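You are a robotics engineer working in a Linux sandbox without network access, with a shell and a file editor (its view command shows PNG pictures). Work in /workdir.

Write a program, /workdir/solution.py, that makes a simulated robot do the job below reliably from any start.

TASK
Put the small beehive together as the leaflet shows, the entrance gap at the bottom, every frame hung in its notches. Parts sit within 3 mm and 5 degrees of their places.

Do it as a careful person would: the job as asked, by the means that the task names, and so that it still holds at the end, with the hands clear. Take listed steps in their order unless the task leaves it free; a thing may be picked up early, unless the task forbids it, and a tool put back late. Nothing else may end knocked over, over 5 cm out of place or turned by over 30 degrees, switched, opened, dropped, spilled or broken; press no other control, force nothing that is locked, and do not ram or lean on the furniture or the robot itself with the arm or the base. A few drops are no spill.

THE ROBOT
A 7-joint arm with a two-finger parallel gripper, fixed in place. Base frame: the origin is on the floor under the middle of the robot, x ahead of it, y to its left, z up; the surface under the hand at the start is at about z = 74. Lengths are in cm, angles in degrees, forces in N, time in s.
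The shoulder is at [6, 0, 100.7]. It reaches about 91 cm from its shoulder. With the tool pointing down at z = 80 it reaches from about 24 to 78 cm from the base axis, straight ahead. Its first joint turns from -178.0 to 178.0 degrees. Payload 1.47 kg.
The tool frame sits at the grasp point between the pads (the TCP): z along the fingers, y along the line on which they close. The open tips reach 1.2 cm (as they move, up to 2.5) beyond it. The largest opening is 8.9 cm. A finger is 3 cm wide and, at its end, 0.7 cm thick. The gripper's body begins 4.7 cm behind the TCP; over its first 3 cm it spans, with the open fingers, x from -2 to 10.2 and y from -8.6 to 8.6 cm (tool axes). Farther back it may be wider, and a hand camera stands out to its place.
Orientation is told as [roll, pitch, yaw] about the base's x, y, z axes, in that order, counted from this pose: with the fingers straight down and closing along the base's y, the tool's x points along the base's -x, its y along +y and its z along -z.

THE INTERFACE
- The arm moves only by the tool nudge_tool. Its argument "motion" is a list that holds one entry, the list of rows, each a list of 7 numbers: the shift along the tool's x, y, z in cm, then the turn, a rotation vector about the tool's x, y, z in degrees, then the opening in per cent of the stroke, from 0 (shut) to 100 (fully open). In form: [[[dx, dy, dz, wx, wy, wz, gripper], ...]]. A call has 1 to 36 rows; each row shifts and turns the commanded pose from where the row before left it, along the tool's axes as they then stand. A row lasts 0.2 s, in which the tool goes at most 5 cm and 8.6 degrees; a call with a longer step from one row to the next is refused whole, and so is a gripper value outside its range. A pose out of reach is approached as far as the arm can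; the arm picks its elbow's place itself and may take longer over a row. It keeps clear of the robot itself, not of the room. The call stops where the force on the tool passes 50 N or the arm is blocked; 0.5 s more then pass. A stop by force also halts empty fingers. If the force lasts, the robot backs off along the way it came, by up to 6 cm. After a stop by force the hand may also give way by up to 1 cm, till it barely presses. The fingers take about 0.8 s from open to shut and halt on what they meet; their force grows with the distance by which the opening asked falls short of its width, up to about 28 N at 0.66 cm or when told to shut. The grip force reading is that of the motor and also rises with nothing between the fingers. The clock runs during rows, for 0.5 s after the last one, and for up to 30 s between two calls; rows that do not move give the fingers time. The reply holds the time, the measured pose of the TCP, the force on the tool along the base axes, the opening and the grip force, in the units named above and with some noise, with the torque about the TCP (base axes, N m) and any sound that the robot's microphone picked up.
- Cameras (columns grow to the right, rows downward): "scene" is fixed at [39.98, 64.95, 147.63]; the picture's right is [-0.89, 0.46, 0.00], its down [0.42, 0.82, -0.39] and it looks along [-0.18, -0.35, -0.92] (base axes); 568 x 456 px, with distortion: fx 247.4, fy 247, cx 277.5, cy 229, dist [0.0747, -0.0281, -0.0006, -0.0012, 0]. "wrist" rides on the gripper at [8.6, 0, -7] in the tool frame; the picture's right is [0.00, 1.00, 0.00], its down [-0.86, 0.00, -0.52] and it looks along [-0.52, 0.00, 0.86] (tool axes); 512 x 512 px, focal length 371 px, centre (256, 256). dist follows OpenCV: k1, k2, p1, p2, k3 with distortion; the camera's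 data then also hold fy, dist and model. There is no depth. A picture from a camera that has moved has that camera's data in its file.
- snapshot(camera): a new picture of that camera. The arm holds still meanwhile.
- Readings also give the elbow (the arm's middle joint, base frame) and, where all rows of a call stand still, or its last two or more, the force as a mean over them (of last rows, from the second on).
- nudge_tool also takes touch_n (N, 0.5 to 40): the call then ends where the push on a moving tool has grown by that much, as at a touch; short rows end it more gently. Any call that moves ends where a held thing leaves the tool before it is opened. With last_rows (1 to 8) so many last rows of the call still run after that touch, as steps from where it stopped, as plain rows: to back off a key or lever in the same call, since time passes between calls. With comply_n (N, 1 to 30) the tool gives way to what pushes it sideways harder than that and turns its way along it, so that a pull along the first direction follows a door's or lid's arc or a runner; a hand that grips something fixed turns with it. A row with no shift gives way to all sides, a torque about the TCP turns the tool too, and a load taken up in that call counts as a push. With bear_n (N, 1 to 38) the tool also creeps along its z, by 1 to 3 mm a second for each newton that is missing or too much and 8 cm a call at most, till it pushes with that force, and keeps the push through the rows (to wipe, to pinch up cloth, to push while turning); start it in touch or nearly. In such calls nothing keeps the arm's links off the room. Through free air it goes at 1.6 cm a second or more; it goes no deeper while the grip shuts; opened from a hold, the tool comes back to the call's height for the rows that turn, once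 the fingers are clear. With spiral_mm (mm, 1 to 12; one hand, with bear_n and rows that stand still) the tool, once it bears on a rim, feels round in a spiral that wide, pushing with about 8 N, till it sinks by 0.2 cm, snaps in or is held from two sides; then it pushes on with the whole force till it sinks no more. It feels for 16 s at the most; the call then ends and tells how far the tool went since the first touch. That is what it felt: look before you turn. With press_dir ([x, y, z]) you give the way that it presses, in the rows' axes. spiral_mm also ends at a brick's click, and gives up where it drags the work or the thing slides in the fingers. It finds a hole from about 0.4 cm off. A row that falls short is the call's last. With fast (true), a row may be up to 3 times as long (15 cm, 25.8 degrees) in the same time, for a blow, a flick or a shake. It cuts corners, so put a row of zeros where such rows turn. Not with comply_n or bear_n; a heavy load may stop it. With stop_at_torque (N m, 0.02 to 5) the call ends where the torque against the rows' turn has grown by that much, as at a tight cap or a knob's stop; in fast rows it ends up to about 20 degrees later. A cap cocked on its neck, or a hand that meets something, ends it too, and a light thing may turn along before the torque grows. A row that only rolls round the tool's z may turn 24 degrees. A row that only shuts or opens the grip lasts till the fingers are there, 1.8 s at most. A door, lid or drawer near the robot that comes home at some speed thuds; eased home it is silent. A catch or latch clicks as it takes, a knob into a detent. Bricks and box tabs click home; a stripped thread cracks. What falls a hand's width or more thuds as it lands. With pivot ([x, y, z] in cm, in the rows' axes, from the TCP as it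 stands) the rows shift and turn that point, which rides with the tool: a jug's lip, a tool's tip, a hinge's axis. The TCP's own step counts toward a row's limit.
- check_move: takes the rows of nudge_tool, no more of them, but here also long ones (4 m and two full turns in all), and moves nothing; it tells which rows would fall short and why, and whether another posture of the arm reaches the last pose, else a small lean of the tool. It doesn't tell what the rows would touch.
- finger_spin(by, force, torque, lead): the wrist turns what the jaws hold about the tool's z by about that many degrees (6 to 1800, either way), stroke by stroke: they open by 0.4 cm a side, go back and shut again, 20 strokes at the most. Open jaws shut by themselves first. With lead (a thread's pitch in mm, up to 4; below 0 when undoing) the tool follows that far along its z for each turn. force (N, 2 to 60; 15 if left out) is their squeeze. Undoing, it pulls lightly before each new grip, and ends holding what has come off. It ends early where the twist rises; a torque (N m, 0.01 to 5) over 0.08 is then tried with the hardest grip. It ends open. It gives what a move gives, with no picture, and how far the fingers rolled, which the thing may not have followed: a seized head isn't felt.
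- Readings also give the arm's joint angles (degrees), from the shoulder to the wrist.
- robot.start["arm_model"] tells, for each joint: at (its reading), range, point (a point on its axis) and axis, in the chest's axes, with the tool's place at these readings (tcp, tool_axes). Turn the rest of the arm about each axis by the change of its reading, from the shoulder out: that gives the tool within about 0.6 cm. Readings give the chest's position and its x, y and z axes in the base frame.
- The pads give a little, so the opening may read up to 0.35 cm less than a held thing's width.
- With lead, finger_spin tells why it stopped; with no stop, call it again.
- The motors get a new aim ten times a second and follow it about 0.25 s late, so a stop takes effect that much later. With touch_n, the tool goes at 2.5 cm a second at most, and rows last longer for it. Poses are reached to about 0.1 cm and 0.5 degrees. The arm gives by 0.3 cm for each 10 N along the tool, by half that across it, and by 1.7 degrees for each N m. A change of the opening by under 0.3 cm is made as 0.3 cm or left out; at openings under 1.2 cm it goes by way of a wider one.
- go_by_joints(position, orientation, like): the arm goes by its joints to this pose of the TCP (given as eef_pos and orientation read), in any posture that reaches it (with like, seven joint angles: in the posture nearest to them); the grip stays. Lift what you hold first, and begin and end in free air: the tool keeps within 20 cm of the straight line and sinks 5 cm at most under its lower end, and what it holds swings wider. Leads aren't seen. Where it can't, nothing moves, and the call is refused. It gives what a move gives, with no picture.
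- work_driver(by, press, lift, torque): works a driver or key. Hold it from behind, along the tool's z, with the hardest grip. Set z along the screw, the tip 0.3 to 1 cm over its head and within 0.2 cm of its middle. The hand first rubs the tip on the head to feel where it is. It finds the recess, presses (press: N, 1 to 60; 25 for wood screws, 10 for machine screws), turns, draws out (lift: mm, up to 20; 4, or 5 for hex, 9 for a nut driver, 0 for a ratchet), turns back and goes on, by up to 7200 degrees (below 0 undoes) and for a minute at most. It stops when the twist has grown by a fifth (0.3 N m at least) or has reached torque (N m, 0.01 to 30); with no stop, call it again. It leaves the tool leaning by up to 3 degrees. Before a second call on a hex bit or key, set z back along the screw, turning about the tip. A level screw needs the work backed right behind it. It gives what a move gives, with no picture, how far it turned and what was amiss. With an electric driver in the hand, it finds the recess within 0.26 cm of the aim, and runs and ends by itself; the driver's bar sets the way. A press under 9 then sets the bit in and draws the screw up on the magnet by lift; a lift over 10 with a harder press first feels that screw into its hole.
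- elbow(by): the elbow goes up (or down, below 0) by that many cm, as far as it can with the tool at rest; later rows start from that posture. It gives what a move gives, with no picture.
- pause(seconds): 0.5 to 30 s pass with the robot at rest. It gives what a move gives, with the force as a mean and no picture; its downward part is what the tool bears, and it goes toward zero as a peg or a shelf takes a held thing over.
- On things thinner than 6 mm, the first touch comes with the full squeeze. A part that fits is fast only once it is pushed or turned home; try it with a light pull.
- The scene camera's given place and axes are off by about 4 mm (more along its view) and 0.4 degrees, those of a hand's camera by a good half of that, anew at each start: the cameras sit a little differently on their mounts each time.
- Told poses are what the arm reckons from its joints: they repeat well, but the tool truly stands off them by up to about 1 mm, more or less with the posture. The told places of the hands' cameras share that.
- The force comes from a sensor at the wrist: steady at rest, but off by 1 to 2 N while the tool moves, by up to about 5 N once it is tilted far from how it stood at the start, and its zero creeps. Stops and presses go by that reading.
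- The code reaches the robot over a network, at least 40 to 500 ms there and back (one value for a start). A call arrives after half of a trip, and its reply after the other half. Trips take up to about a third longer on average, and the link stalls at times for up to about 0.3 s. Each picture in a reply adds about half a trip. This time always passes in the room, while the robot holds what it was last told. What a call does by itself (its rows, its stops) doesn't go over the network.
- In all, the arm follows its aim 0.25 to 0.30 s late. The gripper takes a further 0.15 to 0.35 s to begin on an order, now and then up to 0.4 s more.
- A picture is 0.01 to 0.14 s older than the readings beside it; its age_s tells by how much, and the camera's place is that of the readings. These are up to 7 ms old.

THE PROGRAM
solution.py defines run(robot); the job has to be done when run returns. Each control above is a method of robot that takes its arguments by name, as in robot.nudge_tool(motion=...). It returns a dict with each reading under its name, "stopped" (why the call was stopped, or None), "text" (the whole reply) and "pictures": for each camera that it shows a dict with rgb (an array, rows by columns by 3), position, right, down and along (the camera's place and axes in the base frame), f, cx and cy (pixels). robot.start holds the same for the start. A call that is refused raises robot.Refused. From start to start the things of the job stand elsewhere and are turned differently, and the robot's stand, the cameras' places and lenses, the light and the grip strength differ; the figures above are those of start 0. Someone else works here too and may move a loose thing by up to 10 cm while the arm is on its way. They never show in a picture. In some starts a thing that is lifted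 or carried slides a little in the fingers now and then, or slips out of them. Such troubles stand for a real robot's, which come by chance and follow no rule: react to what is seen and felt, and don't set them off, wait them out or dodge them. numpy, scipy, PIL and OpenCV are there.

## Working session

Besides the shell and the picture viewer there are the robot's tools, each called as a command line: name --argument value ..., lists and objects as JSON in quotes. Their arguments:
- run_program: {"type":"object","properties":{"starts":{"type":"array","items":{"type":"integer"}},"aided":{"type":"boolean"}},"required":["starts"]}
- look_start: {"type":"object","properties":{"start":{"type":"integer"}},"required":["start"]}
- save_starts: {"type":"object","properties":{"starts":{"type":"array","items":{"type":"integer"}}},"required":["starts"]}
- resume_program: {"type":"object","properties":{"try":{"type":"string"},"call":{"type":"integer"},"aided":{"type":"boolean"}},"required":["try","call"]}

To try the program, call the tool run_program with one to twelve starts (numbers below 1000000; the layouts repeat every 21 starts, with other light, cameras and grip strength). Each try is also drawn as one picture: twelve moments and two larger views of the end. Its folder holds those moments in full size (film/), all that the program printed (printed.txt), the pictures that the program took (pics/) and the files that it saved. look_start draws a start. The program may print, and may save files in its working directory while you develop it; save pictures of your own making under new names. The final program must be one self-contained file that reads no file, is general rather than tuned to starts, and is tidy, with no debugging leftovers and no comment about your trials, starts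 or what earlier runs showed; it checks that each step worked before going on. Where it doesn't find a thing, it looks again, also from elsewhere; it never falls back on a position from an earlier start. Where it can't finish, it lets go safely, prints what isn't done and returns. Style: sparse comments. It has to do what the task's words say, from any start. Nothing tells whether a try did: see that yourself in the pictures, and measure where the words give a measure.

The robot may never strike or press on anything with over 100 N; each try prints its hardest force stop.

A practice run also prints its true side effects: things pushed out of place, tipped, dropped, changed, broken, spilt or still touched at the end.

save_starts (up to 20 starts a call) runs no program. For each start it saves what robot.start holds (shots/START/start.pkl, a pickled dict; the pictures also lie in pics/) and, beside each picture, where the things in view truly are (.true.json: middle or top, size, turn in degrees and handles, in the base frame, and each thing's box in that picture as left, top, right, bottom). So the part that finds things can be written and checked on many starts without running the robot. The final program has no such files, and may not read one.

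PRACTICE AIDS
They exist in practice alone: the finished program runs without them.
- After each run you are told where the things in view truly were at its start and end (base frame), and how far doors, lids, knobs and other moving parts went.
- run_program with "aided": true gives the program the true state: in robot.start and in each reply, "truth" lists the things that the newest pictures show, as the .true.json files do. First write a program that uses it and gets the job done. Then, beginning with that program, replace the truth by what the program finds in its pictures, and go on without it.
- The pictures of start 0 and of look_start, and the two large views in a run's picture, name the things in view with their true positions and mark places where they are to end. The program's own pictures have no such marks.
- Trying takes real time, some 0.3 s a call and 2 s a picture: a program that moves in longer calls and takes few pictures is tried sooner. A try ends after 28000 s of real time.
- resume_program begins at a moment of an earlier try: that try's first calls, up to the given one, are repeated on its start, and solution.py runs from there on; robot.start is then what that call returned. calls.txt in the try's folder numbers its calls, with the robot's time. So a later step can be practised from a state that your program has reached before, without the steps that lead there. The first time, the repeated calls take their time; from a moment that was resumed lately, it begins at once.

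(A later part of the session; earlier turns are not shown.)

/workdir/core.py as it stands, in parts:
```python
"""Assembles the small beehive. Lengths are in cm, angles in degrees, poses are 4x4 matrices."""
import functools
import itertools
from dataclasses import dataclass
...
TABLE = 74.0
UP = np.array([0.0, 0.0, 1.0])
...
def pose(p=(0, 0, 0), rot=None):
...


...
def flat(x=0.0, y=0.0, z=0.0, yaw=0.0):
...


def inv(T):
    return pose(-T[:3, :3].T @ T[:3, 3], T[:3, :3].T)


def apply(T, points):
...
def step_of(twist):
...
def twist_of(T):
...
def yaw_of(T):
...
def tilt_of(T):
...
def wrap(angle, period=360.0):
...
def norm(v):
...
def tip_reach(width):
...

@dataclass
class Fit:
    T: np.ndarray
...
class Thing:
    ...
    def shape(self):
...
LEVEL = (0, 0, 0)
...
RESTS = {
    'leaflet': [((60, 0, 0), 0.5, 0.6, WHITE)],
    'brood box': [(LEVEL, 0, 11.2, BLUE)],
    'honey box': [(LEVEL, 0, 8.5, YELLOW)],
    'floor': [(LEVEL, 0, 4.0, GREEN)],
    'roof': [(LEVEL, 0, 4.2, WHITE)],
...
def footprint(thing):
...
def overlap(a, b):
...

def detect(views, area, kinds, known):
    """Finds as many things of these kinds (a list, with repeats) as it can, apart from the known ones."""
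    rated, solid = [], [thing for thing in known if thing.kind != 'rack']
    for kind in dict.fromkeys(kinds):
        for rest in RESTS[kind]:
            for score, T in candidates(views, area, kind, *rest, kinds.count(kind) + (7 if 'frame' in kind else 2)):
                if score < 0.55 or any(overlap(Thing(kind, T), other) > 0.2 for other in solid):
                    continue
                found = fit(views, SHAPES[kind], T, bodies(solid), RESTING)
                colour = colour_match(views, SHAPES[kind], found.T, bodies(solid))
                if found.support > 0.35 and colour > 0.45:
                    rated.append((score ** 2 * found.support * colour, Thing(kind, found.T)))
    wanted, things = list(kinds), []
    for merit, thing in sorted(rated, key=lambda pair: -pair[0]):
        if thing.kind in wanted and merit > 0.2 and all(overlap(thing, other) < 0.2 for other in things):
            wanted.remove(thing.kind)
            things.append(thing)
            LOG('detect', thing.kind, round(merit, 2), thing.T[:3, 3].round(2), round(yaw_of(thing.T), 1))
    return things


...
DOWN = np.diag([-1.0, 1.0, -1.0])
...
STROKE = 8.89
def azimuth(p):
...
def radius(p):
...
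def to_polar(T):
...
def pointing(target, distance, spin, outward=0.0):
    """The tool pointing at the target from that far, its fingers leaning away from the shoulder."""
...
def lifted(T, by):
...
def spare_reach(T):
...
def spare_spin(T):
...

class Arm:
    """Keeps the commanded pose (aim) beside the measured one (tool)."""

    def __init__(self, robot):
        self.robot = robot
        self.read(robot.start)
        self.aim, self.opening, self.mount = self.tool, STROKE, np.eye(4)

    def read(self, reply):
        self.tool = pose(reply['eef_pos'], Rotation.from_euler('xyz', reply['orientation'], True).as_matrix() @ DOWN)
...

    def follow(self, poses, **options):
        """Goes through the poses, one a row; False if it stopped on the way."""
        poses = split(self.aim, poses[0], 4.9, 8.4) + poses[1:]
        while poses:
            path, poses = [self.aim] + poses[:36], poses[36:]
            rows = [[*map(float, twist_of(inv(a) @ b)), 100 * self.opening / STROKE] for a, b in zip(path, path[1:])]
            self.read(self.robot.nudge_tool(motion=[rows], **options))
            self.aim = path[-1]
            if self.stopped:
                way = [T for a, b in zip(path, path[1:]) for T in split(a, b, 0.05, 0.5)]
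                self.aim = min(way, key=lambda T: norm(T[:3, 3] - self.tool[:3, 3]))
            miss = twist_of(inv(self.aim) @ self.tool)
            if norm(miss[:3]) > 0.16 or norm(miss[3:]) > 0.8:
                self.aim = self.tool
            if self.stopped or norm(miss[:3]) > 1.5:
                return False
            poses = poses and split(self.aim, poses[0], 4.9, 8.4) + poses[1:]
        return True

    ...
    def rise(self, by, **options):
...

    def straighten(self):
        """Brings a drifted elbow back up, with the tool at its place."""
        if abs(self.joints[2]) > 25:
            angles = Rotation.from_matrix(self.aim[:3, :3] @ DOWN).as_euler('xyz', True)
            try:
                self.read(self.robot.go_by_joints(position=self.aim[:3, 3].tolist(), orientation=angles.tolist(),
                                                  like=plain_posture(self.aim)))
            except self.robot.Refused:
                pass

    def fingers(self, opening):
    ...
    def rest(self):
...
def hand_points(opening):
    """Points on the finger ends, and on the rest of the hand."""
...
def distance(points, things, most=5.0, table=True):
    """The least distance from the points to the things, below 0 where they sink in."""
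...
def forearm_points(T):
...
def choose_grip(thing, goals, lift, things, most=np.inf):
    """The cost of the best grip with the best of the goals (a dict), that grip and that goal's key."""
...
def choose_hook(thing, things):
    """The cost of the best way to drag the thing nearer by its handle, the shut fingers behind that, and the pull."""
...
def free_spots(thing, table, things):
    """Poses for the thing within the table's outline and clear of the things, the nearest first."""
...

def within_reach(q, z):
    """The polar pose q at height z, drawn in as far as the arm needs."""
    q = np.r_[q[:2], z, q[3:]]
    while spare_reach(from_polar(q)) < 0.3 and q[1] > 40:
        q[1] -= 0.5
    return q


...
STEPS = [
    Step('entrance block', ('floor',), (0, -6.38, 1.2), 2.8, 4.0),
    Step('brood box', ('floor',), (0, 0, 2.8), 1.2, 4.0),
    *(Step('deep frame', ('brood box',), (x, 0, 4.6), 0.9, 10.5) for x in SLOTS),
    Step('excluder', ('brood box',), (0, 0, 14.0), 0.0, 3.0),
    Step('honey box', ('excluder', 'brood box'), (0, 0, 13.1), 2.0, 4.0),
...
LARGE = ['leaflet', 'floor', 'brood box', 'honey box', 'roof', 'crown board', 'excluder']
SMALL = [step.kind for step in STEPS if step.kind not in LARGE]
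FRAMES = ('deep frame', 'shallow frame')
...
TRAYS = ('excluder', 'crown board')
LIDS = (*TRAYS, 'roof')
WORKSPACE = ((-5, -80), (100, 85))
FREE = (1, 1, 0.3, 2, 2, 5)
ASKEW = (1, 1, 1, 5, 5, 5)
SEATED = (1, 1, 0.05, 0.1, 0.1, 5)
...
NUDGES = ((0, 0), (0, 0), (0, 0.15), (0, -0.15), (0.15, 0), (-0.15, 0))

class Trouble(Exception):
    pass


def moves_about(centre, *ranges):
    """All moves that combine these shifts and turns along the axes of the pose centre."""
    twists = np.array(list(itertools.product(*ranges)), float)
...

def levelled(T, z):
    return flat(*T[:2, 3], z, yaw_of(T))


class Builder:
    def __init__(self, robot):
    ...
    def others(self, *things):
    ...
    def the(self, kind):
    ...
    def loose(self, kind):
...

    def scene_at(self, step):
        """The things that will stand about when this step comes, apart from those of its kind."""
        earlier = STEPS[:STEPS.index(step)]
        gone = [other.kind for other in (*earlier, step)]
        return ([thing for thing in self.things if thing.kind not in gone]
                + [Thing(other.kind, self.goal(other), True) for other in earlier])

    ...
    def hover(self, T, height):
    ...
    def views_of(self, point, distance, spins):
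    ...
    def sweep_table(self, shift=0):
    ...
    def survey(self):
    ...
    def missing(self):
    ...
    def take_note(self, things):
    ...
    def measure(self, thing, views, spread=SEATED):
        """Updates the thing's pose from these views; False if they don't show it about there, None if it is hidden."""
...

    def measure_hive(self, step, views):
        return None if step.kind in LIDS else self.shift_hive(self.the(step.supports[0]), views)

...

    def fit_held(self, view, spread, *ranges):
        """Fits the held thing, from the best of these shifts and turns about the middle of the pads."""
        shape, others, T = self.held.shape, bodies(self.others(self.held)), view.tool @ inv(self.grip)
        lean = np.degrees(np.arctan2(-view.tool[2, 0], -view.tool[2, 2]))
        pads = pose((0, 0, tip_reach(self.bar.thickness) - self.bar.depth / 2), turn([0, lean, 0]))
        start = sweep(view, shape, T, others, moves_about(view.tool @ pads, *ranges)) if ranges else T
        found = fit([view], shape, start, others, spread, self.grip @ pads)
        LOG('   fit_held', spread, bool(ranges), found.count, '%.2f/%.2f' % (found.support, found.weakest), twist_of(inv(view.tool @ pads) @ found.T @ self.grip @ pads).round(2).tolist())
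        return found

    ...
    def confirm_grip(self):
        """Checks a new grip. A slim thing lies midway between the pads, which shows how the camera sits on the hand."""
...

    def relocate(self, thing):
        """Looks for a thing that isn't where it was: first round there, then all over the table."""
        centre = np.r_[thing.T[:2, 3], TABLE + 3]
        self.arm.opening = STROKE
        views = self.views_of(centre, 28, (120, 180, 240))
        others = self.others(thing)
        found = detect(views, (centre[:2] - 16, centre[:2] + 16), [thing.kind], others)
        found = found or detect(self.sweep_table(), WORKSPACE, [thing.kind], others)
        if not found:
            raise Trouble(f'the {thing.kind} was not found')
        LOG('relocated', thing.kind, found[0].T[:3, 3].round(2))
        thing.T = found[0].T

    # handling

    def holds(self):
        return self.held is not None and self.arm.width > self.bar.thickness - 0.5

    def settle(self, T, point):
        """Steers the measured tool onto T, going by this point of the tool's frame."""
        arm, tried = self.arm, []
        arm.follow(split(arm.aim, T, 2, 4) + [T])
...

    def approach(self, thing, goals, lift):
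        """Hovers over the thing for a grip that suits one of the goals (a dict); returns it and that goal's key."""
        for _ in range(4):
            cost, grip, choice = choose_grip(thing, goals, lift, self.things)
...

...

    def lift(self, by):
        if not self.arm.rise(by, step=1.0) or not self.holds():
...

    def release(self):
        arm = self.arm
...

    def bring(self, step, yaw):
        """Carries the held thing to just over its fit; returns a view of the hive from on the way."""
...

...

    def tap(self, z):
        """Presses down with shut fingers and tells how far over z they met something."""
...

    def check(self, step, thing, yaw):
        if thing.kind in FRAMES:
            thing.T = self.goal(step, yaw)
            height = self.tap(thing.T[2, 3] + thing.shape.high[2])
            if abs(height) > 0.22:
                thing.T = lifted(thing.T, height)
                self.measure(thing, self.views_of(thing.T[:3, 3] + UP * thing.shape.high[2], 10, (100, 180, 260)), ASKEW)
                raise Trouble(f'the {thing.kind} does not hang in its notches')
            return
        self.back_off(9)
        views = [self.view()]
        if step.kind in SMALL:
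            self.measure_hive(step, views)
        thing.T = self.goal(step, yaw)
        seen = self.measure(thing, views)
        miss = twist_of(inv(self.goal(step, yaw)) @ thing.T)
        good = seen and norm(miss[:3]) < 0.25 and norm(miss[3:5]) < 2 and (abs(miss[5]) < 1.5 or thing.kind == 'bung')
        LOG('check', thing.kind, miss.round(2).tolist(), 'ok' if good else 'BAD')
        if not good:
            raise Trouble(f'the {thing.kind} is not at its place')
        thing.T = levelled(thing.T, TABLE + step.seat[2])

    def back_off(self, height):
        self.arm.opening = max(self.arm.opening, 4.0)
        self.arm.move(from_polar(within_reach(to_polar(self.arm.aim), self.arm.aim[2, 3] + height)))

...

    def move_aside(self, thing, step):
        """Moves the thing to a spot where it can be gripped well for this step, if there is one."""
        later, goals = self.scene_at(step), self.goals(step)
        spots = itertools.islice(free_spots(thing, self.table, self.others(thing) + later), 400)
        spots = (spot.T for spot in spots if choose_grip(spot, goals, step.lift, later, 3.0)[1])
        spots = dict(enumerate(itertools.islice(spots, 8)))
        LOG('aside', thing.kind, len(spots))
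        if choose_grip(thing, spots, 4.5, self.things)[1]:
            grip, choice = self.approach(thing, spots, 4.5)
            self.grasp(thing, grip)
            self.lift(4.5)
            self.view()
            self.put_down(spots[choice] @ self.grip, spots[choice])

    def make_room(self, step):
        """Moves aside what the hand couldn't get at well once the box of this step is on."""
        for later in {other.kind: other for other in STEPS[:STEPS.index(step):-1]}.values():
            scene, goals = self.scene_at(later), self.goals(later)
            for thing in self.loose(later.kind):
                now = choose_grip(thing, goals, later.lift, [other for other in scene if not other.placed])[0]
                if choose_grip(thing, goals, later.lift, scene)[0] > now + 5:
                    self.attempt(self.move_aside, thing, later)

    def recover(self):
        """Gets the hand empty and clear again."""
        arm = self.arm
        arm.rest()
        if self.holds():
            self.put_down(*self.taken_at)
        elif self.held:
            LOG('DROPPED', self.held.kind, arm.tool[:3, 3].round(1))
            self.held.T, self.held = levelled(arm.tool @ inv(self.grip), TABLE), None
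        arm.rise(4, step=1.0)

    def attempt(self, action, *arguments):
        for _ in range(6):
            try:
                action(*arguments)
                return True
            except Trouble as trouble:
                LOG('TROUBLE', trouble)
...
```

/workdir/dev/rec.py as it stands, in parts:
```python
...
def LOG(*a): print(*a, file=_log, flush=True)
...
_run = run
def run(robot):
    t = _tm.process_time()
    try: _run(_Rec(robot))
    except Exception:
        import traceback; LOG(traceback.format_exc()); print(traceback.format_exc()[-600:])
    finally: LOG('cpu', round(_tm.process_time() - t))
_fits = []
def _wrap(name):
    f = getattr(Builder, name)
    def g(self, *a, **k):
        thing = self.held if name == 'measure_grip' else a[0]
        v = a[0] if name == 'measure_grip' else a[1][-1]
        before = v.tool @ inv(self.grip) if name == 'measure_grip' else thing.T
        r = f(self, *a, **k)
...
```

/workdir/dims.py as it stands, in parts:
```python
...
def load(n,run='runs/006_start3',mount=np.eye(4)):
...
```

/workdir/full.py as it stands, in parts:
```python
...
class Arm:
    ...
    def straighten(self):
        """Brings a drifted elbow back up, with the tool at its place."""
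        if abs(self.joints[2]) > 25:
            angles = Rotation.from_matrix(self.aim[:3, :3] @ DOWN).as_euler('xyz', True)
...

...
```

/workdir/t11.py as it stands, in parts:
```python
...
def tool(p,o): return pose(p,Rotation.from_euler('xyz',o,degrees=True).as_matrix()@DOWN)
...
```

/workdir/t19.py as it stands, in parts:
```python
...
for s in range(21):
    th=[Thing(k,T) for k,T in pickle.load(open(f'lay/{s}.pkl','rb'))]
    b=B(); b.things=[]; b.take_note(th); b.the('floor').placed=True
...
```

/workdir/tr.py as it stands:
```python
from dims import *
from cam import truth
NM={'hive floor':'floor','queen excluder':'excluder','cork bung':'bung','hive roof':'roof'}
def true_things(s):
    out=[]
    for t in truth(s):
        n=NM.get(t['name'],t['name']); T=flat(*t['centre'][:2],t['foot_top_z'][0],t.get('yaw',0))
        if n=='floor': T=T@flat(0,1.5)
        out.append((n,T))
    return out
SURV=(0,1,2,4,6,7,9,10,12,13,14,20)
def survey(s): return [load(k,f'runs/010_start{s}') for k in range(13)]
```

View /workdir/v/a.png

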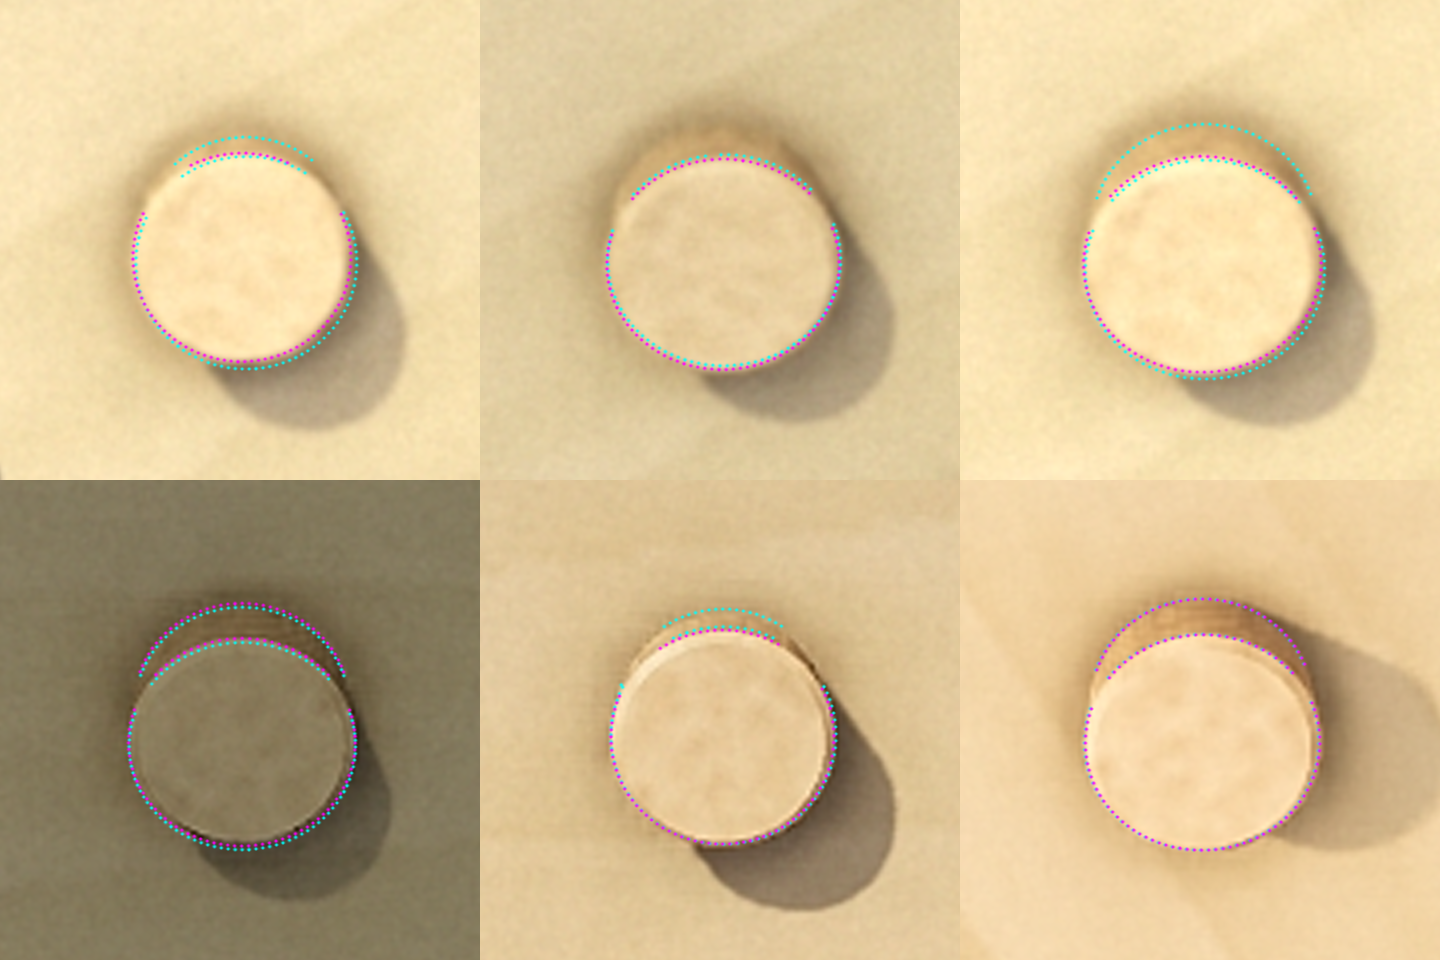

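```bash
cd /workdir; cp -r src src_022; python - <<'E'
p='src/10_geom.py'; s=open(p).read()
s=s.replace("import functools\n","import collections\nimport functools\n")
open(p,'w').write(s)

p='src/50_arm.py'; s=open(p).read()
s=s.replace('''class Arm:
''','''class Trouble(Exception):
    pass


class Arm:
''')
s=s.replace('''    def follow(self, poses, **options):
''','''    def send(self, steps, **options):
        rows = [[*map(float, step), 100 * self.opening / STROKE] for step in steps]
        try:
            self.read(self.robot.nudge_tool(motion=[rows], **options))
        except self.robot.Refused as refusal:
            raise Trouble(f'a move was refused ({refusal})') from refusal

    def follow(self, poses, **options):
''')
s=s.replace('''            rows = [[*map(float, twist_of(inv(a) @ b)), 100 * self.opening / STROKE] for a, b in zip(path, path[1:])]
            self.read(self.robot.nudge_tool(motion=[rows], **options))
''','''            self.send([twist_of(inv(a) @ b) for a, b in zip(path, path[1:])], **options)
''')
s=s.replace('''    def straighten(self):
''','''    def feel_round(self):
        """Bears down on a rim and feels for the way in."""
        self.send(np.zeros((2, 6)), bear_n=9, spiral_mm=4, press_dir=(-self.tool[2, :3]).tolist())
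        self.aim = self.tool

    def straighten(self):
''')
open(p,'w').write(s)

p='src/40_find.py'; s=open(p).read()
s=s.replace("def detect(views, area, kinds, known):","def detect(views, area, kinds, known, rests=RESTS):").replace("for rest in RESTS[kind]:","for rest in rests[kind]:")
open(p,'w').write(s)

p='src/60_plan.py'; s=open(p).read()
s=s.replace('''def within_reach(q, z):''','''def fallen(thing, things):
    """Where the thing comes to rest if it falls straight down."""
    T = levelled(thing.T, max(thing.T[2, 3], TABLE))
    while distance(apply(lifted(T, -0.1), thing.shape.points), things) > -0.06:
        T = lifted(T, -0.1)
    return T


def within_reach(q, z):''')
open(p,'w').write(s)
p='src/10_geom.py'; s=open(p).read()
s=s.replace('''def inv(T):''','''def levelled(T, z):
    return flat(*T[:2, 3], z, yaw_of(T))


def inv(T):''')
open(p,'w').write(s)

p='src/70_job.py'; s=open(p).read()
s=s.replace("@dataclass\nclass Step:","@dataclass(frozen=True)\nclass Step:")
s=s.replace('''class Trouble(Exception):
    pass


''','')
s=s.replace('''def levelled(T, z):
    return flat(*T[:2, 3], z, yaw_of(T))


''','''def top_of(thing):
    return apply(thing.T, UP * thing.shape.high[2])


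''')
s=s.replace('''    def scene_at(self, step):''','''    def steps_left(self):
        steps = list(STEPS)
        for thing in self.things:
            if thing.placed and thing.kind != 'floor':
                steps.remove(next(step for step in steps if step.kind == thing.kind))
        return steps

    def off_goal(self, thing, step):
        """The yaw of the goal that the thing is nearest to, and the twist by which it stands off that."""
        misses = {yaw: twist_of(inv(goal) @ thing.T) for yaw, goal in self.goals(step).items()}
        return min(misses.items(), key=lambda pair: abs(pair[1][5]))

    def sits_right(self, thing, step):
        miss = self.off_goal(thing, step)[1]
        shift, angle = (0.18, 0.8) if thing.kind in TRAYS else (0.28, 1.5)
        return norm(miss[:2]) < shift and abs(miss[2]) < 0.25 and norm(miss[3:]) < angle + 0.5 and abs(miss[5]) < angle

    def scene_at(self, step):''')
a=s.index("    def measure_hive(self"); b=s.index("    def fit_held(")
s=s[:a]+'''    def measure_hive(self, support, views):
        """Updates the pose of this part of the hive, and of all that is joined to it."""
        before = support.T
        seen = self.measure(support, views)
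        after, support.T = support.T, before
        move = twist_of(inv(before) @ after)
        if seen is False or (support.kind in TRAYS and (norm(move[:2]) > 0.25 or abs(move[5]) > 1)):
            raise Trouble(f'the {support.kind} is not where it was')
        self.move_hive(before, after)

    def move_hive(self, before, after):
        move = levelled(after, before[2, 3]) @ inv(levelled(before, before[2, 3]))
        for thing in self.things:
            if thing.placed:
                thing.T = move @ thing.T

    def inspect(self):
        """Looks at the hive from three sides. A tray that has shifted on it counts as loose again."""
        stack = sorted((thing for thing in self.things if thing.placed and thing.kind in LARGE), key=lambda thing: thing.T[2, 3])
        top, box = stack[-1], [thing for thing in stack if thing.kind not in TRAYS][-1]
        self.arm.opening = STROKE
        views = self.views_of(top_of(top), 22, (60, 180, 300))
        try:
            self.measure_hive(box, views)
        except Trouble:
            rests = {top.kind: [(LEVEL, top.T[2, 3] - TABLE, *RESTS[top.kind][0][2:])]}
            found = detect(views, (top.T[:2, 3] - 14, top.T[:2, 3] + 14), [top.kind], [], rests)
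            if not found:
                raise
            half_turns = round(yaw_of(inv(top.T) @ found[0].T) / 180) if top.kind != 'floor' else 0
            self.move_hive(top.T, found[0].T @ flat(yaw=180 * half_turns))
            self.measure_hive(box, views)
        if top is not box:
            seen = self.measure(top, views)
            top.placed = seen is None or (seen and self.sits_right(top, next(s for s in STEPS if s.kind == top.kind)))
            LOG('inspect', top.kind, top.placed)

'''+s[b:]
a=s.index("    def relocate(self"); b=s.index("    # handling")
s=s[:a]+'''    def search(self, thing):
        """Looks round the place where a loose thing was for it and its like."""
        centre = thing.T[:2, 3]
        self.arm.opening = STROKE
        views = self.views_of(np.r_[centre, TABLE + 3], 28, (120, 180, 240))
        self.things = self.others(*(other for other in self.loose(thing.kind) if norm(other.T[:2, 3] - centre) < 8))
        self.take_note(detect(views, (centre - 18, centre + 18), self.missing(), self.things))

    def search_table(self, shift=0):
        self.take_note(detect(self.sweep_table(shift), WORKSPACE, self.missing(), self.things))

'''+s[b:]
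a=s.index("    def approach(self"); b=s.index("    def lift(self")
s=s[:a]+'''    def approach(self, thing, choose):
        """Hovers over the thing for the grip that choose() gives; returns that, and what else was chosen."""
        for _ in range(4):
            cost, grip, choice = choose()
            if grip is None:
                raise Trouble(f'there is no room to take the {thing.kind}')
            LOG('plan', thing.kind, round(cost, 1), grip.bar.depth, twist_of(grip.tool @ pose(rot=DOWN)).round(1).tolist())
            planned, self.arm.opening = thing.T, grip.opening
            self.hover(thing.T @ grip.tool, 11)
            if not self.measure(thing, [self.view()], FREE if tilt_of(thing.T) > 0.7 else SEATED):
                self.search(thing)
                break
            move = twist_of(inv(planned) @ thing.T)
            if norm(move[:3]) < 0.8 and norm(move[3:]) < 3:
                return grip, choice
        raise Trouble(f'the {thing.kind} is not where it was')

    def reach_down(self, thing, grip):
        arm, T = self.arm, thing.T @ grip.tool
        above = lifted(T, grip.bar.depth + 0.6)
        if not arm.move(lifted(above, 1), touch_n=8):
            raise Trouble(f'something is in the way to the {thing.kind}')
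        self.settle(above, np.zeros(3))
        arm.rise(T[2, 3] - arm.tool[2, 3], step=0.2, touch_n=4)
        LOG('   down', round(arm.tool[2, 3] - T[2, 3], 2), arm.stopped)
        if arm.tool[2, 3] > T[2, 3] + 0.25:
            raise Trouble(f'the fingers did not get down beside the {thing.kind}')

    def take(self, thing, goals, lift):
        """Picks the thing up with a grip that suits one of the goals (a dict); returns that goal's key."""
        arm = self.arm
        grip, choice = self.approach(thing, lambda: choose_grip(thing, goals, lift, self.things))
        self.reach_down(thing, grip)
        arm.fingers(0)
        if not -0.5 < arm.width - grip.bar.thickness < 0.3:
            arm.fingers(grip.opening)
            raise Trouble(f'the fingers missed the {thing.kind}')
        self.held, self.bar, self.taken_at = thing, grip.bar, (arm.aim, thing.T)
        self.grip = grip.tool @ step_of(twist_of(inv(thing.T @ grip.tool) @ arm.tool) * [1, 0, 1, 0, 1, 0])
        self.confirm_grip()
        if not arm.rise(lift, step=1.0) or not self.holds():
            raise Trouble(f'the {thing.kind} did not come up')
        return choice

'''+s[s.index("    def release(self"):]
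a=s.index("    def bring(self"); b=s.index("    def tap(self")
s=s[:a]+'''    def line_up(self, step, views):
        if step.kind not in LIDS:
            self.measure_hive(self.the(step.supports[0]), views)

    def bring(self, step, yaw):
        """Carries the held thing to just over its fit; returns a view of the hive from on the way."""
        arm = self.arm
        self.hover(self.goal(step, yaw) @ self.grip, step.lift + 2.5)
        view = self.view()
        self.line_up(step, [view])
        arm.move(lifted(self.goal(step, yaw), step.lift) @ self.grip, step=1.5, angle=4)
        if not arm.move(lifted(self.goal(step, yaw), step.fit + 0.7) @ self.grip, step=0.5, touch_n=5):
            raise Trouble(f'the {self.held.kind} caught on its way down')
        return view

    def lower(self, goal):
        """Lowers the held thing till it bears; tells whether it is as good as home."""
        arm, thing = self.arm, self.held
        arm.rise(goal[2, 3] - 0.9 - (arm.tool @ inv(self.grip))[2, 3], step=0.12, touch_n=9)
        self.view()
        miss = twist_of(inv(goal) @ thing.T)
        LOG('touch', miss.round(2).tolist(), arm.force.tolist(), arm.torque.tolist())
        return miss[2] < self.bar.drop + (-0.05 if thing.kind == 'bung' else 0.05) and norm(miss[3:5]) < 2.5

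    def seat(self, step, yaw, views):
        arm, thing = self.arm, self.held
        mating = UP * (thing.shape.high[2] - 0.7 if thing.kind in FRAMES else 0)
        for nudge in NUDGES:
            self.line_up(step, views + [self.view()])
            goal, views, hanging = self.goal(step, yaw), [], self.grip
            self.settle(lifted(goal @ flat(*nudge), step.fit + 0.5) @ self.grip, apply(inv(self.grip), mating))
            home = self.lower(goal)
            if not home and thing.kind not in FRAMES + TRAYS:
                arm.feel_round()
                home = self.lower(goal)
            if home:
                return self.release()
            arm.rise(goal[2, 3] + step.fit + 0.7 - thing.T[2, 3], step=0.4)
            self.grip = hanging
        raise Trouble(f'the {thing.kind} does not go down')

'''+s[b:]
a=s.index("    def check(self"); b=s.index("    def back_off(self")
s=s[:a]+'''    def check(self, step, thing, yaw):
        """Makes sure that the thing is at its place: small ones by touch, the rest by sight."""
        arm, thing.T = self.arm, self.goal(step, yaw)
        if thing.kind == 'bung':
            arm.move(pointing(top_of(thing), 4.5, to_polar(arm.aim)[3]))
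        if thing.kind in (*FRAMES, 'bung'):
            height = self.tap(top_of(thing)[2])
            if abs(height) < 0.22:
                return
            thing.T = lifted(thing.T, max(height, 0))
            self.measure(thing, self.views_of(top_of(thing), 10, (100, 180, 260)), ASKEW)
        else:
            self.back_off(9)
            views = [self.view()]
            if step.kind in SMALL:
                self.line_up(step, views)
            thing.T = self.goal(step, yaw)
            good = self.measure(thing, views) and self.sits_right(thing, step)
            LOG('check', thing.kind, self.off_goal(thing, step)[1].round(2).tolist(), 'ok' if good else 'BAD')
            if good:
                thing.T = levelled(thing.T, TABLE + step.seat[2])
                return
        raise Trouble(f'the {thing.kind} is not at its place')

'''+s[b:]
a=s.index("    def move_aside(self")
s=s[:a]+'''    def move_aside(self, thing, step):
        """Moves the thing to a spot where it can be gripped well for this step; False if there is none."""
        later, goals = self.scene_at(step), self.goals(step)
        spots = itertools.islice(free_spots(thing, self.table, self.others(thing) + later), 400)
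        spots = (spot.T for spot in spots if choose_grip(spot, goals, step.lift, later, 3.0)[1])
        spots = dict(enumerate(itertools.islice(spots, 8)))
        LOG('aside', thing.kind, len(spots))
        if not choose_grip(thing, spots, 4.5, self.things)[1]:
            return False
        spot = spots[self.take(thing, spots, 4.5)]
        self.view()
        self.put_down(spot @ self.grip, spot)
        return True

    def drag_nearer(self, thing):
        """Pulls the thing by its handle; False if that would not bring it nearer."""
        arm, centre = self.arm, thing.T[:3, 3]
        _, hook, pull = choose_hook(thing, self.things)
        if hook is None or radius(centre + pull) > radius(centre) - 3:
            return False
        hook, pull = self.approach(thing, lambda: choose_hook(thing, self.things))
        self.reach_down(thing, hook)
        start = arm.tool[:3, 3]
        arm.move(pose(pull) @ arm.aim, step=0.5, touch_n=10)
        way = arm.tool[:3, 3] - start
        arm.move(pose(3 * UP - pull / norm(pull)) @ arm.aim, step=1.0)
        way *= max(0, 1 - 0.7 / norm(way))
        lever = start + tip_reach(0) * arm.tool[:3, 2] - thing.T[:3, 3]
        thing.T = pose(way * [1, 1, 0]) @ thing.T @ flat(yaw=0.4 * np.cross(lever, way)[2])
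        LOG('drag', way.round(2).tolist(), np.cross(lever, way)[2])
        return True

    def fetch(self, thing, step):
        """Brings a thing that can't be gripped firmly where it lies to a better spot."""
        for _ in range(3):
            grip = choose_grip(thing, self.goals(step), step.lift, self.things)[1]
            if grip and grip.firm:
                break
            if not (thing.kind == 'roof' and self.drag_nearer(thing)) and not self.move_aside(thing, step):
                break

    def make_room(self, step):
        """Moves aside what the hand couldn't get at well once the box of this step is on."""
        for later in {other.kind: other for other in STEPS[:STEPS.index(step):-1]}.values():
            scene, goals = self.scene_at(later), self.goals(later)
            for thing in self.loose(later.kind):
                now = choose_grip(thing, goals, later.lift, [other for other in scene if not other.placed])[0]
                if choose_grip(thing, goals, later.lift, scene)[0] > now + 5:
                    self.move_aside(thing, later)

    def recover(self):
        """Gets the hand empty and clear again."""
        arm = self.arm
        arm.rest()
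        if self.holds():
            self.put_down(*self.taken_at)
        elif self.held:
            LOG('DROPPED', self.held.kind, arm.tool[:3, 3].round(1))
            self.held.T = arm.tool @ inv(self.grip)
            self.held.T, self.held = fallen(self.held, self.others(self.held)), None
        arm.rise(4, step=1.0)

    def pick(self, step):
        """The thing to use for this step: one that lies on the hive already, or else the handiest."""
        for shift in (0, 7):
            if not self.loose(step.kind):
                self.search_table(shift)
        if not self.loose(step.kind):
            raise Trouble(f'no {step.kind} was found')
        on_hive = [thing for thing in self.loose(step.kind) if overlap(thing, self.the('floor')) > 0.5]
        return min(on_hive or self.loose(step.kind),
                   key=lambda thing: choose_grip(thing, self.goals(step), step.lift, self.things)[0])

    def fit_in(self, step):
        LOG('=====', step.kind, step.seat)
        if step.kind.endswith('box'):
            self.make_room(step)
        thing = self.pick(step)
        yaw, miss = self.off_goal(thing, step)
        if norm(miss[:2]) < 1.5 and abs(miss[5]) < 16 and miss[2] < step.fit + 0.7:
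            self.take(thing, {yaw: self.goal(step, yaw)}, step.fit + 0.9 - miss[2])
            self.seat(step, yaw, [])
        else:
            self.fetch(thing, step)
            yaw = self.take(thing, self.goals(step), step.lift)
            self.seat(step, yaw, [self.bring(step, yaw)])
        self.check(step, thing, yaw)
        thing.placed = True

    def build(self):
        troubles, troubled, hive_in_doubt = collections.Counter(), False, False
        while steps := self.steps_left():
            try:
                if troubled:
                    self.recover()
                if self.table is None:
                    self.survey()
                if hive_in_doubt:
                    self.inspect()
                elif steps[0].kind in LIDS and not troubled:
                    self.back_off(10)
                    self.measure_hive(self.the(steps[0].supports[0]), [self.view()])
                troubled = hive_in_doubt = False
                self.fit_in(self.steps_left()[0])
            except Trouble as trouble:
                LOG('TROUBLE', trouble)
                troubles[steps[0]] += 1
                if troubles[steps[0]] > 8:
                    raise
                troubled = True
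                hive_in_doubt |= self.table is not None and norm((self.arm.tool - self.the('floor').T)[:2, 3]) < 20

    def let_go(self):
        """Puts back what the hand holds, or else lowers it where it is, and leaves."""
        arm = self.arm
        with contextlib.suppress(Trouble):
            self.recover()
        if self.holds():
            arm.rise(TABLE - (arm.tool @ inv(self.grip))[2, 3], step=0.4, touch_n=5)
            self.release()
        self.back_off(10)
'''
open(p,'w').write(s)
p='src/10_geom.py'; s=open(p).read()
s=s.replace("import functools\n","import contextlib\nimport functools\n")
open(p,'w').write(s)
open('src/90_run.py','w').write('''

def run(robot):
    builder = Builder(robot)
    try:
        builder.build()
    except Trouble as trouble:
        with contextlib.suppress(Trouble):
            builder.let_go()
        print(f'Stopped: {trouble}. Not put in place:', ', '.join(step.kind for step in builder.steps_left()))
    else:
        print('The hive is put together.')
''')
E
cat > mkdev.sh <<'E'
#!/bin/bash
# mkdev.sh [X.py] : dev build with the recorder
cd /workdir; ./build.sh; if [ -n "$1" ]; then cat core.py "$@" dev/rec.py > solution.py; else cat full.py dev/rec.py > solution.py; fi
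E
./mkdev.sh; python -m pyflakes full.py 2>/dev/null | grep -v LOG | head; cat > t9.py <<'E'
from tr import *
import time,core,sys
class B(Builder):
    def __init__(s): s.held=None
    def take(s,thing,goals,lift):
        c,g,k=choose_grip(thing,goals,lift,s.things); s.last=(c,g); s.goalT=goals[k] if g else None
        if g is None: raise Trouble('none')
        s.held=thing; s.grip=g.tool
        return k
    def drag_nearer(s,thing):
        c,h,pull=choose_hook(thing,s.things); ce=thing.T[:3,3]
        if h is None or radius(ce+pull)>radius(ce)-3: return False
        a=wrap(yaw_of(thing.T)-azimuth(ce),180); out.append('[drag %.0f c%.0f]'%(norm(pull),c))
        thing.T=pose(pull*(1-.7/norm(pull)))@thing.T@flat(yaw=-np.sign(a)*0.7*norm(pull)); return True
    def view(s): pass
    def bring(s,*a): pass
    def check(s,*a): pass
    def tag(s):
        c,r=s.last; lean=round(tilt_of(r.tool@pose(rot=DOWN))); return '%.0f%s%s'%(c,'L%d'%lean if lean else '','S' if r.bar.cost>5 else '')
    def put_down(s,tool,T): out.append('[%s %s d%.0f y%.0f]'%(s.held.kind[:4],s.tag(),norm(T[:2,3]-s.held.T[:2,3]),wrap(yaw_of(T)-yaw_of(s.held.T)))); s.held.T=T; s.held=None
    def seat(s,st,yaw,v): out.append(s.tag()); s.held.T=s.goalT; s.held=None
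for s in map(int,sys.argv[1:]) if sys.argv[1:] else range(21):
    th=[Thing(k,T) for k,T in pickle.load(open(f'lay/{s}.pkl','rb'))]
    b=B(); b.things=[]; b.take_note(th); b.the('floor').placed=True
    b.table=cv2.convexHull(np.vstack([footprint(thing) for thing in b.others(*b.loose('leaflet'))]))[:,0]
    out=[]; t0=time.time()
    try:
        while b.steps_left(): b.fit_in(b.steps_left()[0])
    except Trouble as e: out.append(str(e))
    print(s,'%.0fs'%(time.time()-t0),' '.join(out))
E
python t9.py | grep -v "^=====\|^aside"
```

```text
0 5s 1 1 3 2 2 2 1 1 2 3 2 2 0 4L10 1 2 [drag 11 c6] [drag 11 c4] 3L15
1 6s 2 1 3 2 0 2 1 1 1 2 1 2 3 1 1 2 [roof 6L45 d11 y0] 2L15
2 5s 2 0 3 3 1 3 1 0 0 3 3 3 3 1 0 0 [drag 11 c4] 2L15
3 4s 1 1 3 2 2 2 1 1 1 3 2 0 2 1 1 0 [drag 11 c4] 3L15
4 4s 1 1 3 2 0 2 1 1 1 3 2L10 2 2 1 1 2L15 [drag 11 c5] 4L15
5 4s 1 1 2 2 2 2 1 1 1 3 2 2 2 1 1 0 [drag 11 c6] [drag 11 c4] 3L15
6 5s 1 [shal 2 d22 y-30] 1 2 0 2 2 1 1 1 1 2 0 2 1 1 1 [drag 10 c7] [roof 5L30 d9 y-30] 3L15
7 6s 1 [bung 6L15 d29 y0] 1 3 2 0 2 1 1 1 3 2 0 2 2L10 1 3L15 [drag 11 c7] [drag 11 c4] 2
8 4s 1 0 3 2 2 2 1 1 1 3 2 3 3 1 0 0 [drag 11 c5] 3L15
9 6s 1 [shal 2 d56 y30] 1 3 2 2 2 1 1 1 1 2 2 2 1 1 0 [drag 11 c8] [roof 4L30 d28 y-30] 3L15
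10 6s 4 [deep 2 d30 y0] 1 1 2 2 3 1 0 [roof 16L45 d71 y90] 0 3 3 1 3 2 0 0 0
11 4s 1 1 3 2 0 2 1 1 1 3 2 2 2 1 1 0 [drag 11 c7] [drag 11 c4] 1
12 4s 1 3 3 2 0 2 1 1 1 3 2 2 2 1 1 0 [roof 4L30 d6 y0] 2L15
13 5s 1 [shal 2 d21 y30] 1 3 2 0 2 1 1 1 1 2 2 1 5L10 1 0 [drag 11 c11] [drag 11 c4] 3L15
14 6s 7L15 [shal 2 d36 y-30] 1 3 2 0 2 1 1 1 3 2 2L10 2 2L10 1 0 [drag 11 c4] 3L15
15 6s 4L15 [shal 2 d55 y0] [shal 1 d62 y90] 0 3 2 1 3 1 1 0 1 1 2 3 1 0 0 [drag 11 c4] 2L15
16 5s 2 1 4 4 4 4 3L10 0 0 3 3 1 3 1 0 0 [drag 11 c5] 2L15
17 4s 1 1 2 2 0 3 1 1 2 3 2 2L10 3 1 1 [bung 4L30 d5 y0] 2L15 [drag 11 c5] 3L15
18 5s 4L15 1 3 2 2 2 1 1 1 3 2 2 3 1 1 0 [drag 11 c6] [roof 5L30 d5 y30] 3L15
19 5s 1 [shal 2 d18 y90] 1 3 2 2 2 1 1 1 2 2 2 2 1 1 0 [drag 11 c5] 3L15
20 4s 0 1 3 2 2 2 1 1 1 3 3 1 3 1 6 0 [drag 11 c8] [drag 11 c4] 3L15
```

```bash
cd /workdir; cat > t21.py <<'E'
from tr import *
class B(Builder):
    def __init__(s): s.held=None
st=STEPS[-1]
for s in (10,13,9,6,20):
    th=[Thing(k,T) for k,T in pickle.load(open(f'lay/{s}.pkl','rb'))]
    b=B(); b.things=[]; b.take_note(th); b.the('floor').placed=True
    roof=b.the('roof'); scene=b.scene_at(st)
    c,h,pull=choose_hook(roof,scene); T=roof.T@h.tool
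    print(s,c,b.the('floor').T[:2,3].round(),roof.T[:2,3].round(),pull.round())
    for T in (T,pose(pull)@T):
        print('  reach %.1f'%spare_reach(T), 'spin %.0f'%spare_spin(T),min((round(distance(apply(T,hand_points(0)[1]),[t]),1),t.kind) for t in scene),min((round(distance(forearm_points(T),[t],12)-7,1),t.kind) for t in scene), forearm_points(T)[[0,-1]].round().tolist())
E
python t21.py; grep -E "^ +#" runs/021_start10/log.txt | awk '/w 2\.[1-6]/' | tail -4 | cut -c1-200
```

```text
10 14.385955428809154 [ 45. -21.] [ 56. -69.] [-11.  -0.  -0.]
  reach 2.1 spin 154 (5.0, 'brood box') (np.float64(0.5), 'crown board') [[45.0, -48.0, 94.0], [24.0, -23.0, 107.0]]
  reach 8.3 spin 153 (5.0, 'brood box') (5, 'brood box') [[35.0, -47.0, 94.0], [20.0, -23.0, 114.0]]
13 10.665453437837868 [57. 24.] [94. -0.] [-8. -8. -0.]
  reach 0.2 spin 153 (5.0, 'brood box') (np.float64(2.0), 'honey box') [[69.0, 3.0, 89.0], [36.0, 2.0, 101.0]]
  reach 7.9 spin 155 (np.float64(4.5), 'rack') (5, 'brood box') [[61.0, -3.0, 89.0], [34.0, -1.0, 111.0]]
9 8.059420436324174 [53. 25.] [90.  2.] [-7.  9. -0.]
  reach 3.1 spin 154 (5.0, 'brood box') (5, 'brood box') [[67.0, -2.0, 94.0], [35.0, -1.0, 108.0]]
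  reach 9.7 spin 153 (5.0, 'brood box') (np.float64(2.0), 'crown board') [[60.0, 5.0, 94.0], [32.0, 2.0, 115.0]]
6 7.215938481934574 [50. 33.] [92. 10.] [-7.  7. -0.]
  reach 0.0 spin 155 (5.0, 'brood box') (5, 'brood box') [[69.0, 5.0, 89.0], [36.0, 2.0, 100.0]]
  reach 5.9 spin 153 (5.0, 'brood box') (5, 'brood box') [[62.0, 10.0, 89.0], [34.0, 5.0, 109.0]]
20 8.202373827599919 [ 61. -19.] [ 61. -67.] [-1. 11. -0.]
  reach 0.0 spin 154 (5.0, 'brood box') (5, 'brood box') [[44.0, -51.0, 89.0], [24.0, -24.0, 100.0]]
  reach 9.1 spin 157 (5.0, 'brood box') (5, 'brood box') [[41.0, -41.0, 89.0], [24.0, -21.0, 112.0]]
   #613 nudge 1 1208.5 [40.01, -65.42, 81.33] [-0.1, 45.0, 107.3] F [2.3, 1.3, -1.0] [-0.25, 0.21, -0.26] w 2.24 0.0 j [-47, 48, -17, 98, 7, -8, 12] ['mean force: [2.12, 1.49, -1.89]']
   #614 nudge 4 1210.2 [39.99, -65.34, 83.42] [-0.1, 45.0, 107.3] F [2.5, 1.3, -1.2] [-0.26, 0.23, -0.28] w 2.24 0.1 j [-46, 46, -18, 99, 7, -6, 12] 
   #638 nudge 1 1256.6 [43.75, -20.53, 101.94] [0.4, 15.1, 172.5] F [-0.1, 0.5, -0.9] [-0.09, -0.04, -0.02] w 2.28 0.0 j [-31, -20, 0, 132, 7, 53, -27] ['mean force: [0.37, 0.47, -1.37]']
   #639 nudge 4 1259.1 [43.76, -20.53, 103.96] [0.4, 15.1, 172.5] F [0.0, 0.8, -1.0] [-0.12, -0.04, -0.03] w 2.28 0.0 j [-31, -20, 0, 130, 6, 57, -26] 
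```

```bash
cd /workdir; python - <<'E'
p='src/50_arm.py'; s=open(p).read()
s=s.replace("abs(self.joints[2]) > 25","abs(self.joints[2]) > 12")
open(p,'w').write(s)
p='src/70_job.py'; s=open(p).read()
s=s.replace("for other in STEPS[:STEPS.index(step):-1]}.values():","for other in STEPS[-2:STEPS.index(step):-1]}.values():")
open(p,'w').write(s)
E
./mkdev.sh; python t9.py 10 14 | grep -v "^=====\|^aside"
```

```text
10 5s 4 [deep 2 d30 y0] 1 1 2 2 3 1 0 0 3 3 1 3 2 0 0 [drag 11 c14] [drag 11 c4] 3L15
14 6s 7L15 [shal 2 d36 y-30] 1 3 2 0 2 1 1 1 3 2 2L10 2 2L10 1 0 [drag 11 c4] 3L15
```

run_program --starts '[28,31,34,39]'

```text
start 28: the program ran to its end; ended at 1008 s after 658 calls; force stops 0; side effects: none; picture: runs/023_start28/film.png
truly, at the start (base frame, cm): hive floor middle [50.4, 32.1, 76.0], turned -53.0 degrees; entrance block middle [38.8, 21.7, 75.4], turned -44.0 degrees; brood box middle [41.2, 53.1, 79.6], turned -134.0 degrees; deep frame middle [21.3, 46.1, 79.2], turned -46.0 degrees; deep frame middle [23.7, 43.7, 79.2], turned -46.0 degrees; deep frame middle [26.1, 41.2, 79.2], turned -46.0 degrees; deep frame middle [28.5, 38.8, 79.2], turned -46.0 degrees; deep frame middle [30.8, 36.4, 79.2], turned -46.0 degrees; queen excluder middle [14.7, 61.5, 74.5], turned -114.0 degrees; honey box middle [71.6, 20.1, 78.2], turned -51.0 degrees; shallow frame middle [50.9, 12.1, 77.4], turned -51.0 degrees; shallow frame middle [53.0, 9.4, 77.4], turned -51.0 degrees; shallow frame middle [55.1, 6.8, 77.4], turned -51.0 degrees; shallow frame middle [57.3, 4.2, 77.4], turned -51.0 degrees; shallow frame middle [59.4, 1.5, 77.4], turned -51.0 degrees; crown board middle [74.9, -10.0, 74.5], turned -27.0 degrees
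truly, at the end (base frame, cm): hive floor middle [50.5, 32.2, 76.0], turned -53.0 degrees; brood box middle [51.7, 33.2, 82.4], turned 127.0 degrees; honey box middle [51.6, 33.2, 91.3], turned -53.0 degrees; hive roof middle [51.6, 33.3, 97.7], turned 127.0 degrees; leaflet middle [77.5, 47.4, 87.3], turned -46.0 degrees
The hive is put together.

start 31: the program ran to its end; ended at 1327 s after 973 calls; force stops 0; side effects: none; picture: runs/023_start31/film.png
truly, at the start (base frame, cm): hive floor middle [44.3, -22.3, 76.0], turned -8.0 degrees; entrance block middle [59.7, -25.0, 75.4], turned -85.0 degrees; brood box middle [58.0, 5.6, 79.6], turned 110.0 degrees; deep frame middle [34.3, 5.8, 79.2], turned -71.0 degrees; deep frame middle [35.4, 2.5, 79.2], turned -71.0 degrees; deep frame middle [36.5, -0.7, 79.2], turned -71.0 degrees; deep frame middle [37.6, -3.9, 79.2], turned -71.0 degrees; deep frame middle [38.7, -7.1, 79.2], turned -71.0 degrees; queen excluder middle [35.1, 21.4, 74.5], turned 90.0 degrees; honey box middle [53.4, -46.5, 78.2], turned -83.0 degrees; shallow frame middle [32.4, -37.7, 77.4], turned -76.0 degrees; shallow frame middle [33.1, -41.0, 77.4], turned -76.0 degrees; shallow frame middle [33.9, -44.3, 77.4], turned -76.0 degrees; shallow frame middle [34.7, -47.6, 77.4], turned -76.0 degrees; shallow frame middle [35.5, -50.9, 77.4], turned -76.0 degrees; crown board middle [35.1, -69.6, 74.5], turned -177.0 degrees
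truly, at the end (base frame, cm): hive floor middle [44.3, -22.3, 76.0], turned -8.0 degrees; entrance block middle [47.6, -22.9, 76.6], turned -127.0 degrees; brood box middle [58.0, 5.6, 79.6], turned 110.0 degrees; deep frame middle [34.3, 5.8, 79.2], turned -71.0 degrees; deep frame middle [35.4, 2.5, 79.2], turned -71.0 degrees; deep frame middle [36.5, -0.7, 79.2], turned -71.0 degrees; deep frame middle [37.6, -3.9, 79.2], turned -71.0 degrees; deep frame middle [38.7, -7.1, 79.2], turned -71.0 degrees; queen excluder middle [35.1, 21.4, 74.5], turned 90.0 degrees; honey box middle [53.4, -46.5, 78.2], turned -83.0 degrees; shallow frame middle [32.4, -37.7, 77.4], turned -76.0 degrees; shallow frame middle [33.1, -41.0, 77.4], turned -76.0 degrees; shallow frame middle [33.9, -44.3, 77.4], turned -76.0 degrees; shallow frame middle [34.7, -47.6, 77.4], turned -76.0 degrees; shallow frame middle [35.5, -50.9, 77.4], turned -76.0 degrees; crown board middle [35.1, -69.6, 74.5], turned -177.0 degrees
Stopped: no entrance block was found. Not put in place: entrance block, brood box, deep frame, deep frame, deep frame, deep frame, deep frame, excluder, honey box, shallow frame, shallow frame, shallow frame, shallow frame, shallow frame, crown board, bung, roof

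start 34: the program ran to its end; ended at 1039 s after 647 calls; force stops 0; side effects: none; picture: runs/023_start34/film.png
truly, at the start (base frame, cm): hive floor middle [55.5, 23.0, 76.0], turned -45.0 degrees; entrance block middle [42.9, 11.1, 75.4], turned -13.0 degrees; brood box middle [45.9, 42.8, 79.6], turned 135.0 degrees; deep frame middle [25.2, 33.1, 79.2], turned -42.0 degrees; deep frame middle [27.7, 30.8, 79.2], turned -42.0 degrees; deep frame middle [30.2, 28.5, 79.2], turned -42.0 degrees; deep frame middle [32.8, 26.2, 79.2], turned -42.0 degrees; deep frame middle [35.3, 23.9, 79.2], turned -42.0 degrees; queen excluder middle [17.9, 51.0, 74.5], turned 156.0 degrees; honey box middle [78.7, 15.2, 78.2], turned -45.0 degrees; shallow frame middle [58.9, 6.8, 77.4], turned -38.0 degrees; shallow frame middle [61.5, 4.7, 77.4], turned -38.0 degrees; shallow frame middle [64.2, 2.6, 77.4], turned -38.0 degrees; shallow frame middle [66.9, 0.5, 77.4], turned -38.0 degrees; shallow frame middle [69.5, -1.6, 77.4], turned -38.0 degrees; crown board middle [80.4, -16.5, 74.5], turned -37.0 degrees
truly, at the end (base frame, cm): hive floor middle [55.6, 23.0, 76.0], turned -45.0 degrees; brood box middle [56.6, 24.2, 82.4], turned -45.0 degrees; honey box middle [56.7, 24.3, 91.3], turned -45.0 degrees; hive roof middle [56.7, 24.3, 97.7], turned -45.0 degrees; frame holder middle [64.2, 2.6, 75.1], turned -38.0 degrees
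The hive is put together.

start 39: the program ran to its end; ended at 998 s after 632 calls; force stops 0; side effects: none; picture: runs/023_start39/film.png
truly, at the start (base frame, cm): hive floor middle [52.1, 36.8, 76.0], turned -43.0 degrees; entrance block middle [36.6, 23.3, 75.4], turned -109.0 degrees; brood box middle [37.6, 58.0, 79.6], turned 121.0 degrees; deep frame middle [24.2, 41.8, 79.2], turned -71.0 degrees; deep frame middle [25.3, 38.6, 79.2], turned -71.0 degrees; deep frame middle [26.4, 35.4, 79.2], turned -71.0 degrees; deep frame middle [27.5, 32.2, 79.2], turned -71.0 degrees; deep frame middle [28.6, 28.9, 79.2], turned -71.0 degrees; queen excluder middle [7.5, 53.2, 74.5], turned 132.0 degrees; honey box middle [69.3, 20.5, 78.2], turned -38.0 degrees; shallow frame middle [52.5, 12.0, 77.4], turned -56.0 degrees; shallow frame middle [54.3, 9.1, 77.4], turned -56.0 degrees; shallow frame middle [56.2, 6.3, 77.4], turned -56.0 degrees; shallow frame middle [58.1, 3.5, 77.4], turned -56.0 degrees; shallow frame middle [60.0, 0.7, 77.4], turned -56.0 degrees; crown board middle [70.4, -11.6, 74.5], turned -43.0 degrees
truly, at the end (base frame, cm): hive floor middle [52.1, 36.9, 76.0], turned -43.0 degrees; brood box middle [53.0, 38.0, 82.4], turned -43.0 degrees; honey box middle [53.0, 38.0, 91.3], turned -43.0 degrees; hive roof middle [53.0, 38.1, 97.7], turned -43.0 degrees; leaflet middle [71.8, 54.9, 87.3], turned -45.0 degrees
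The hive is put together.
```

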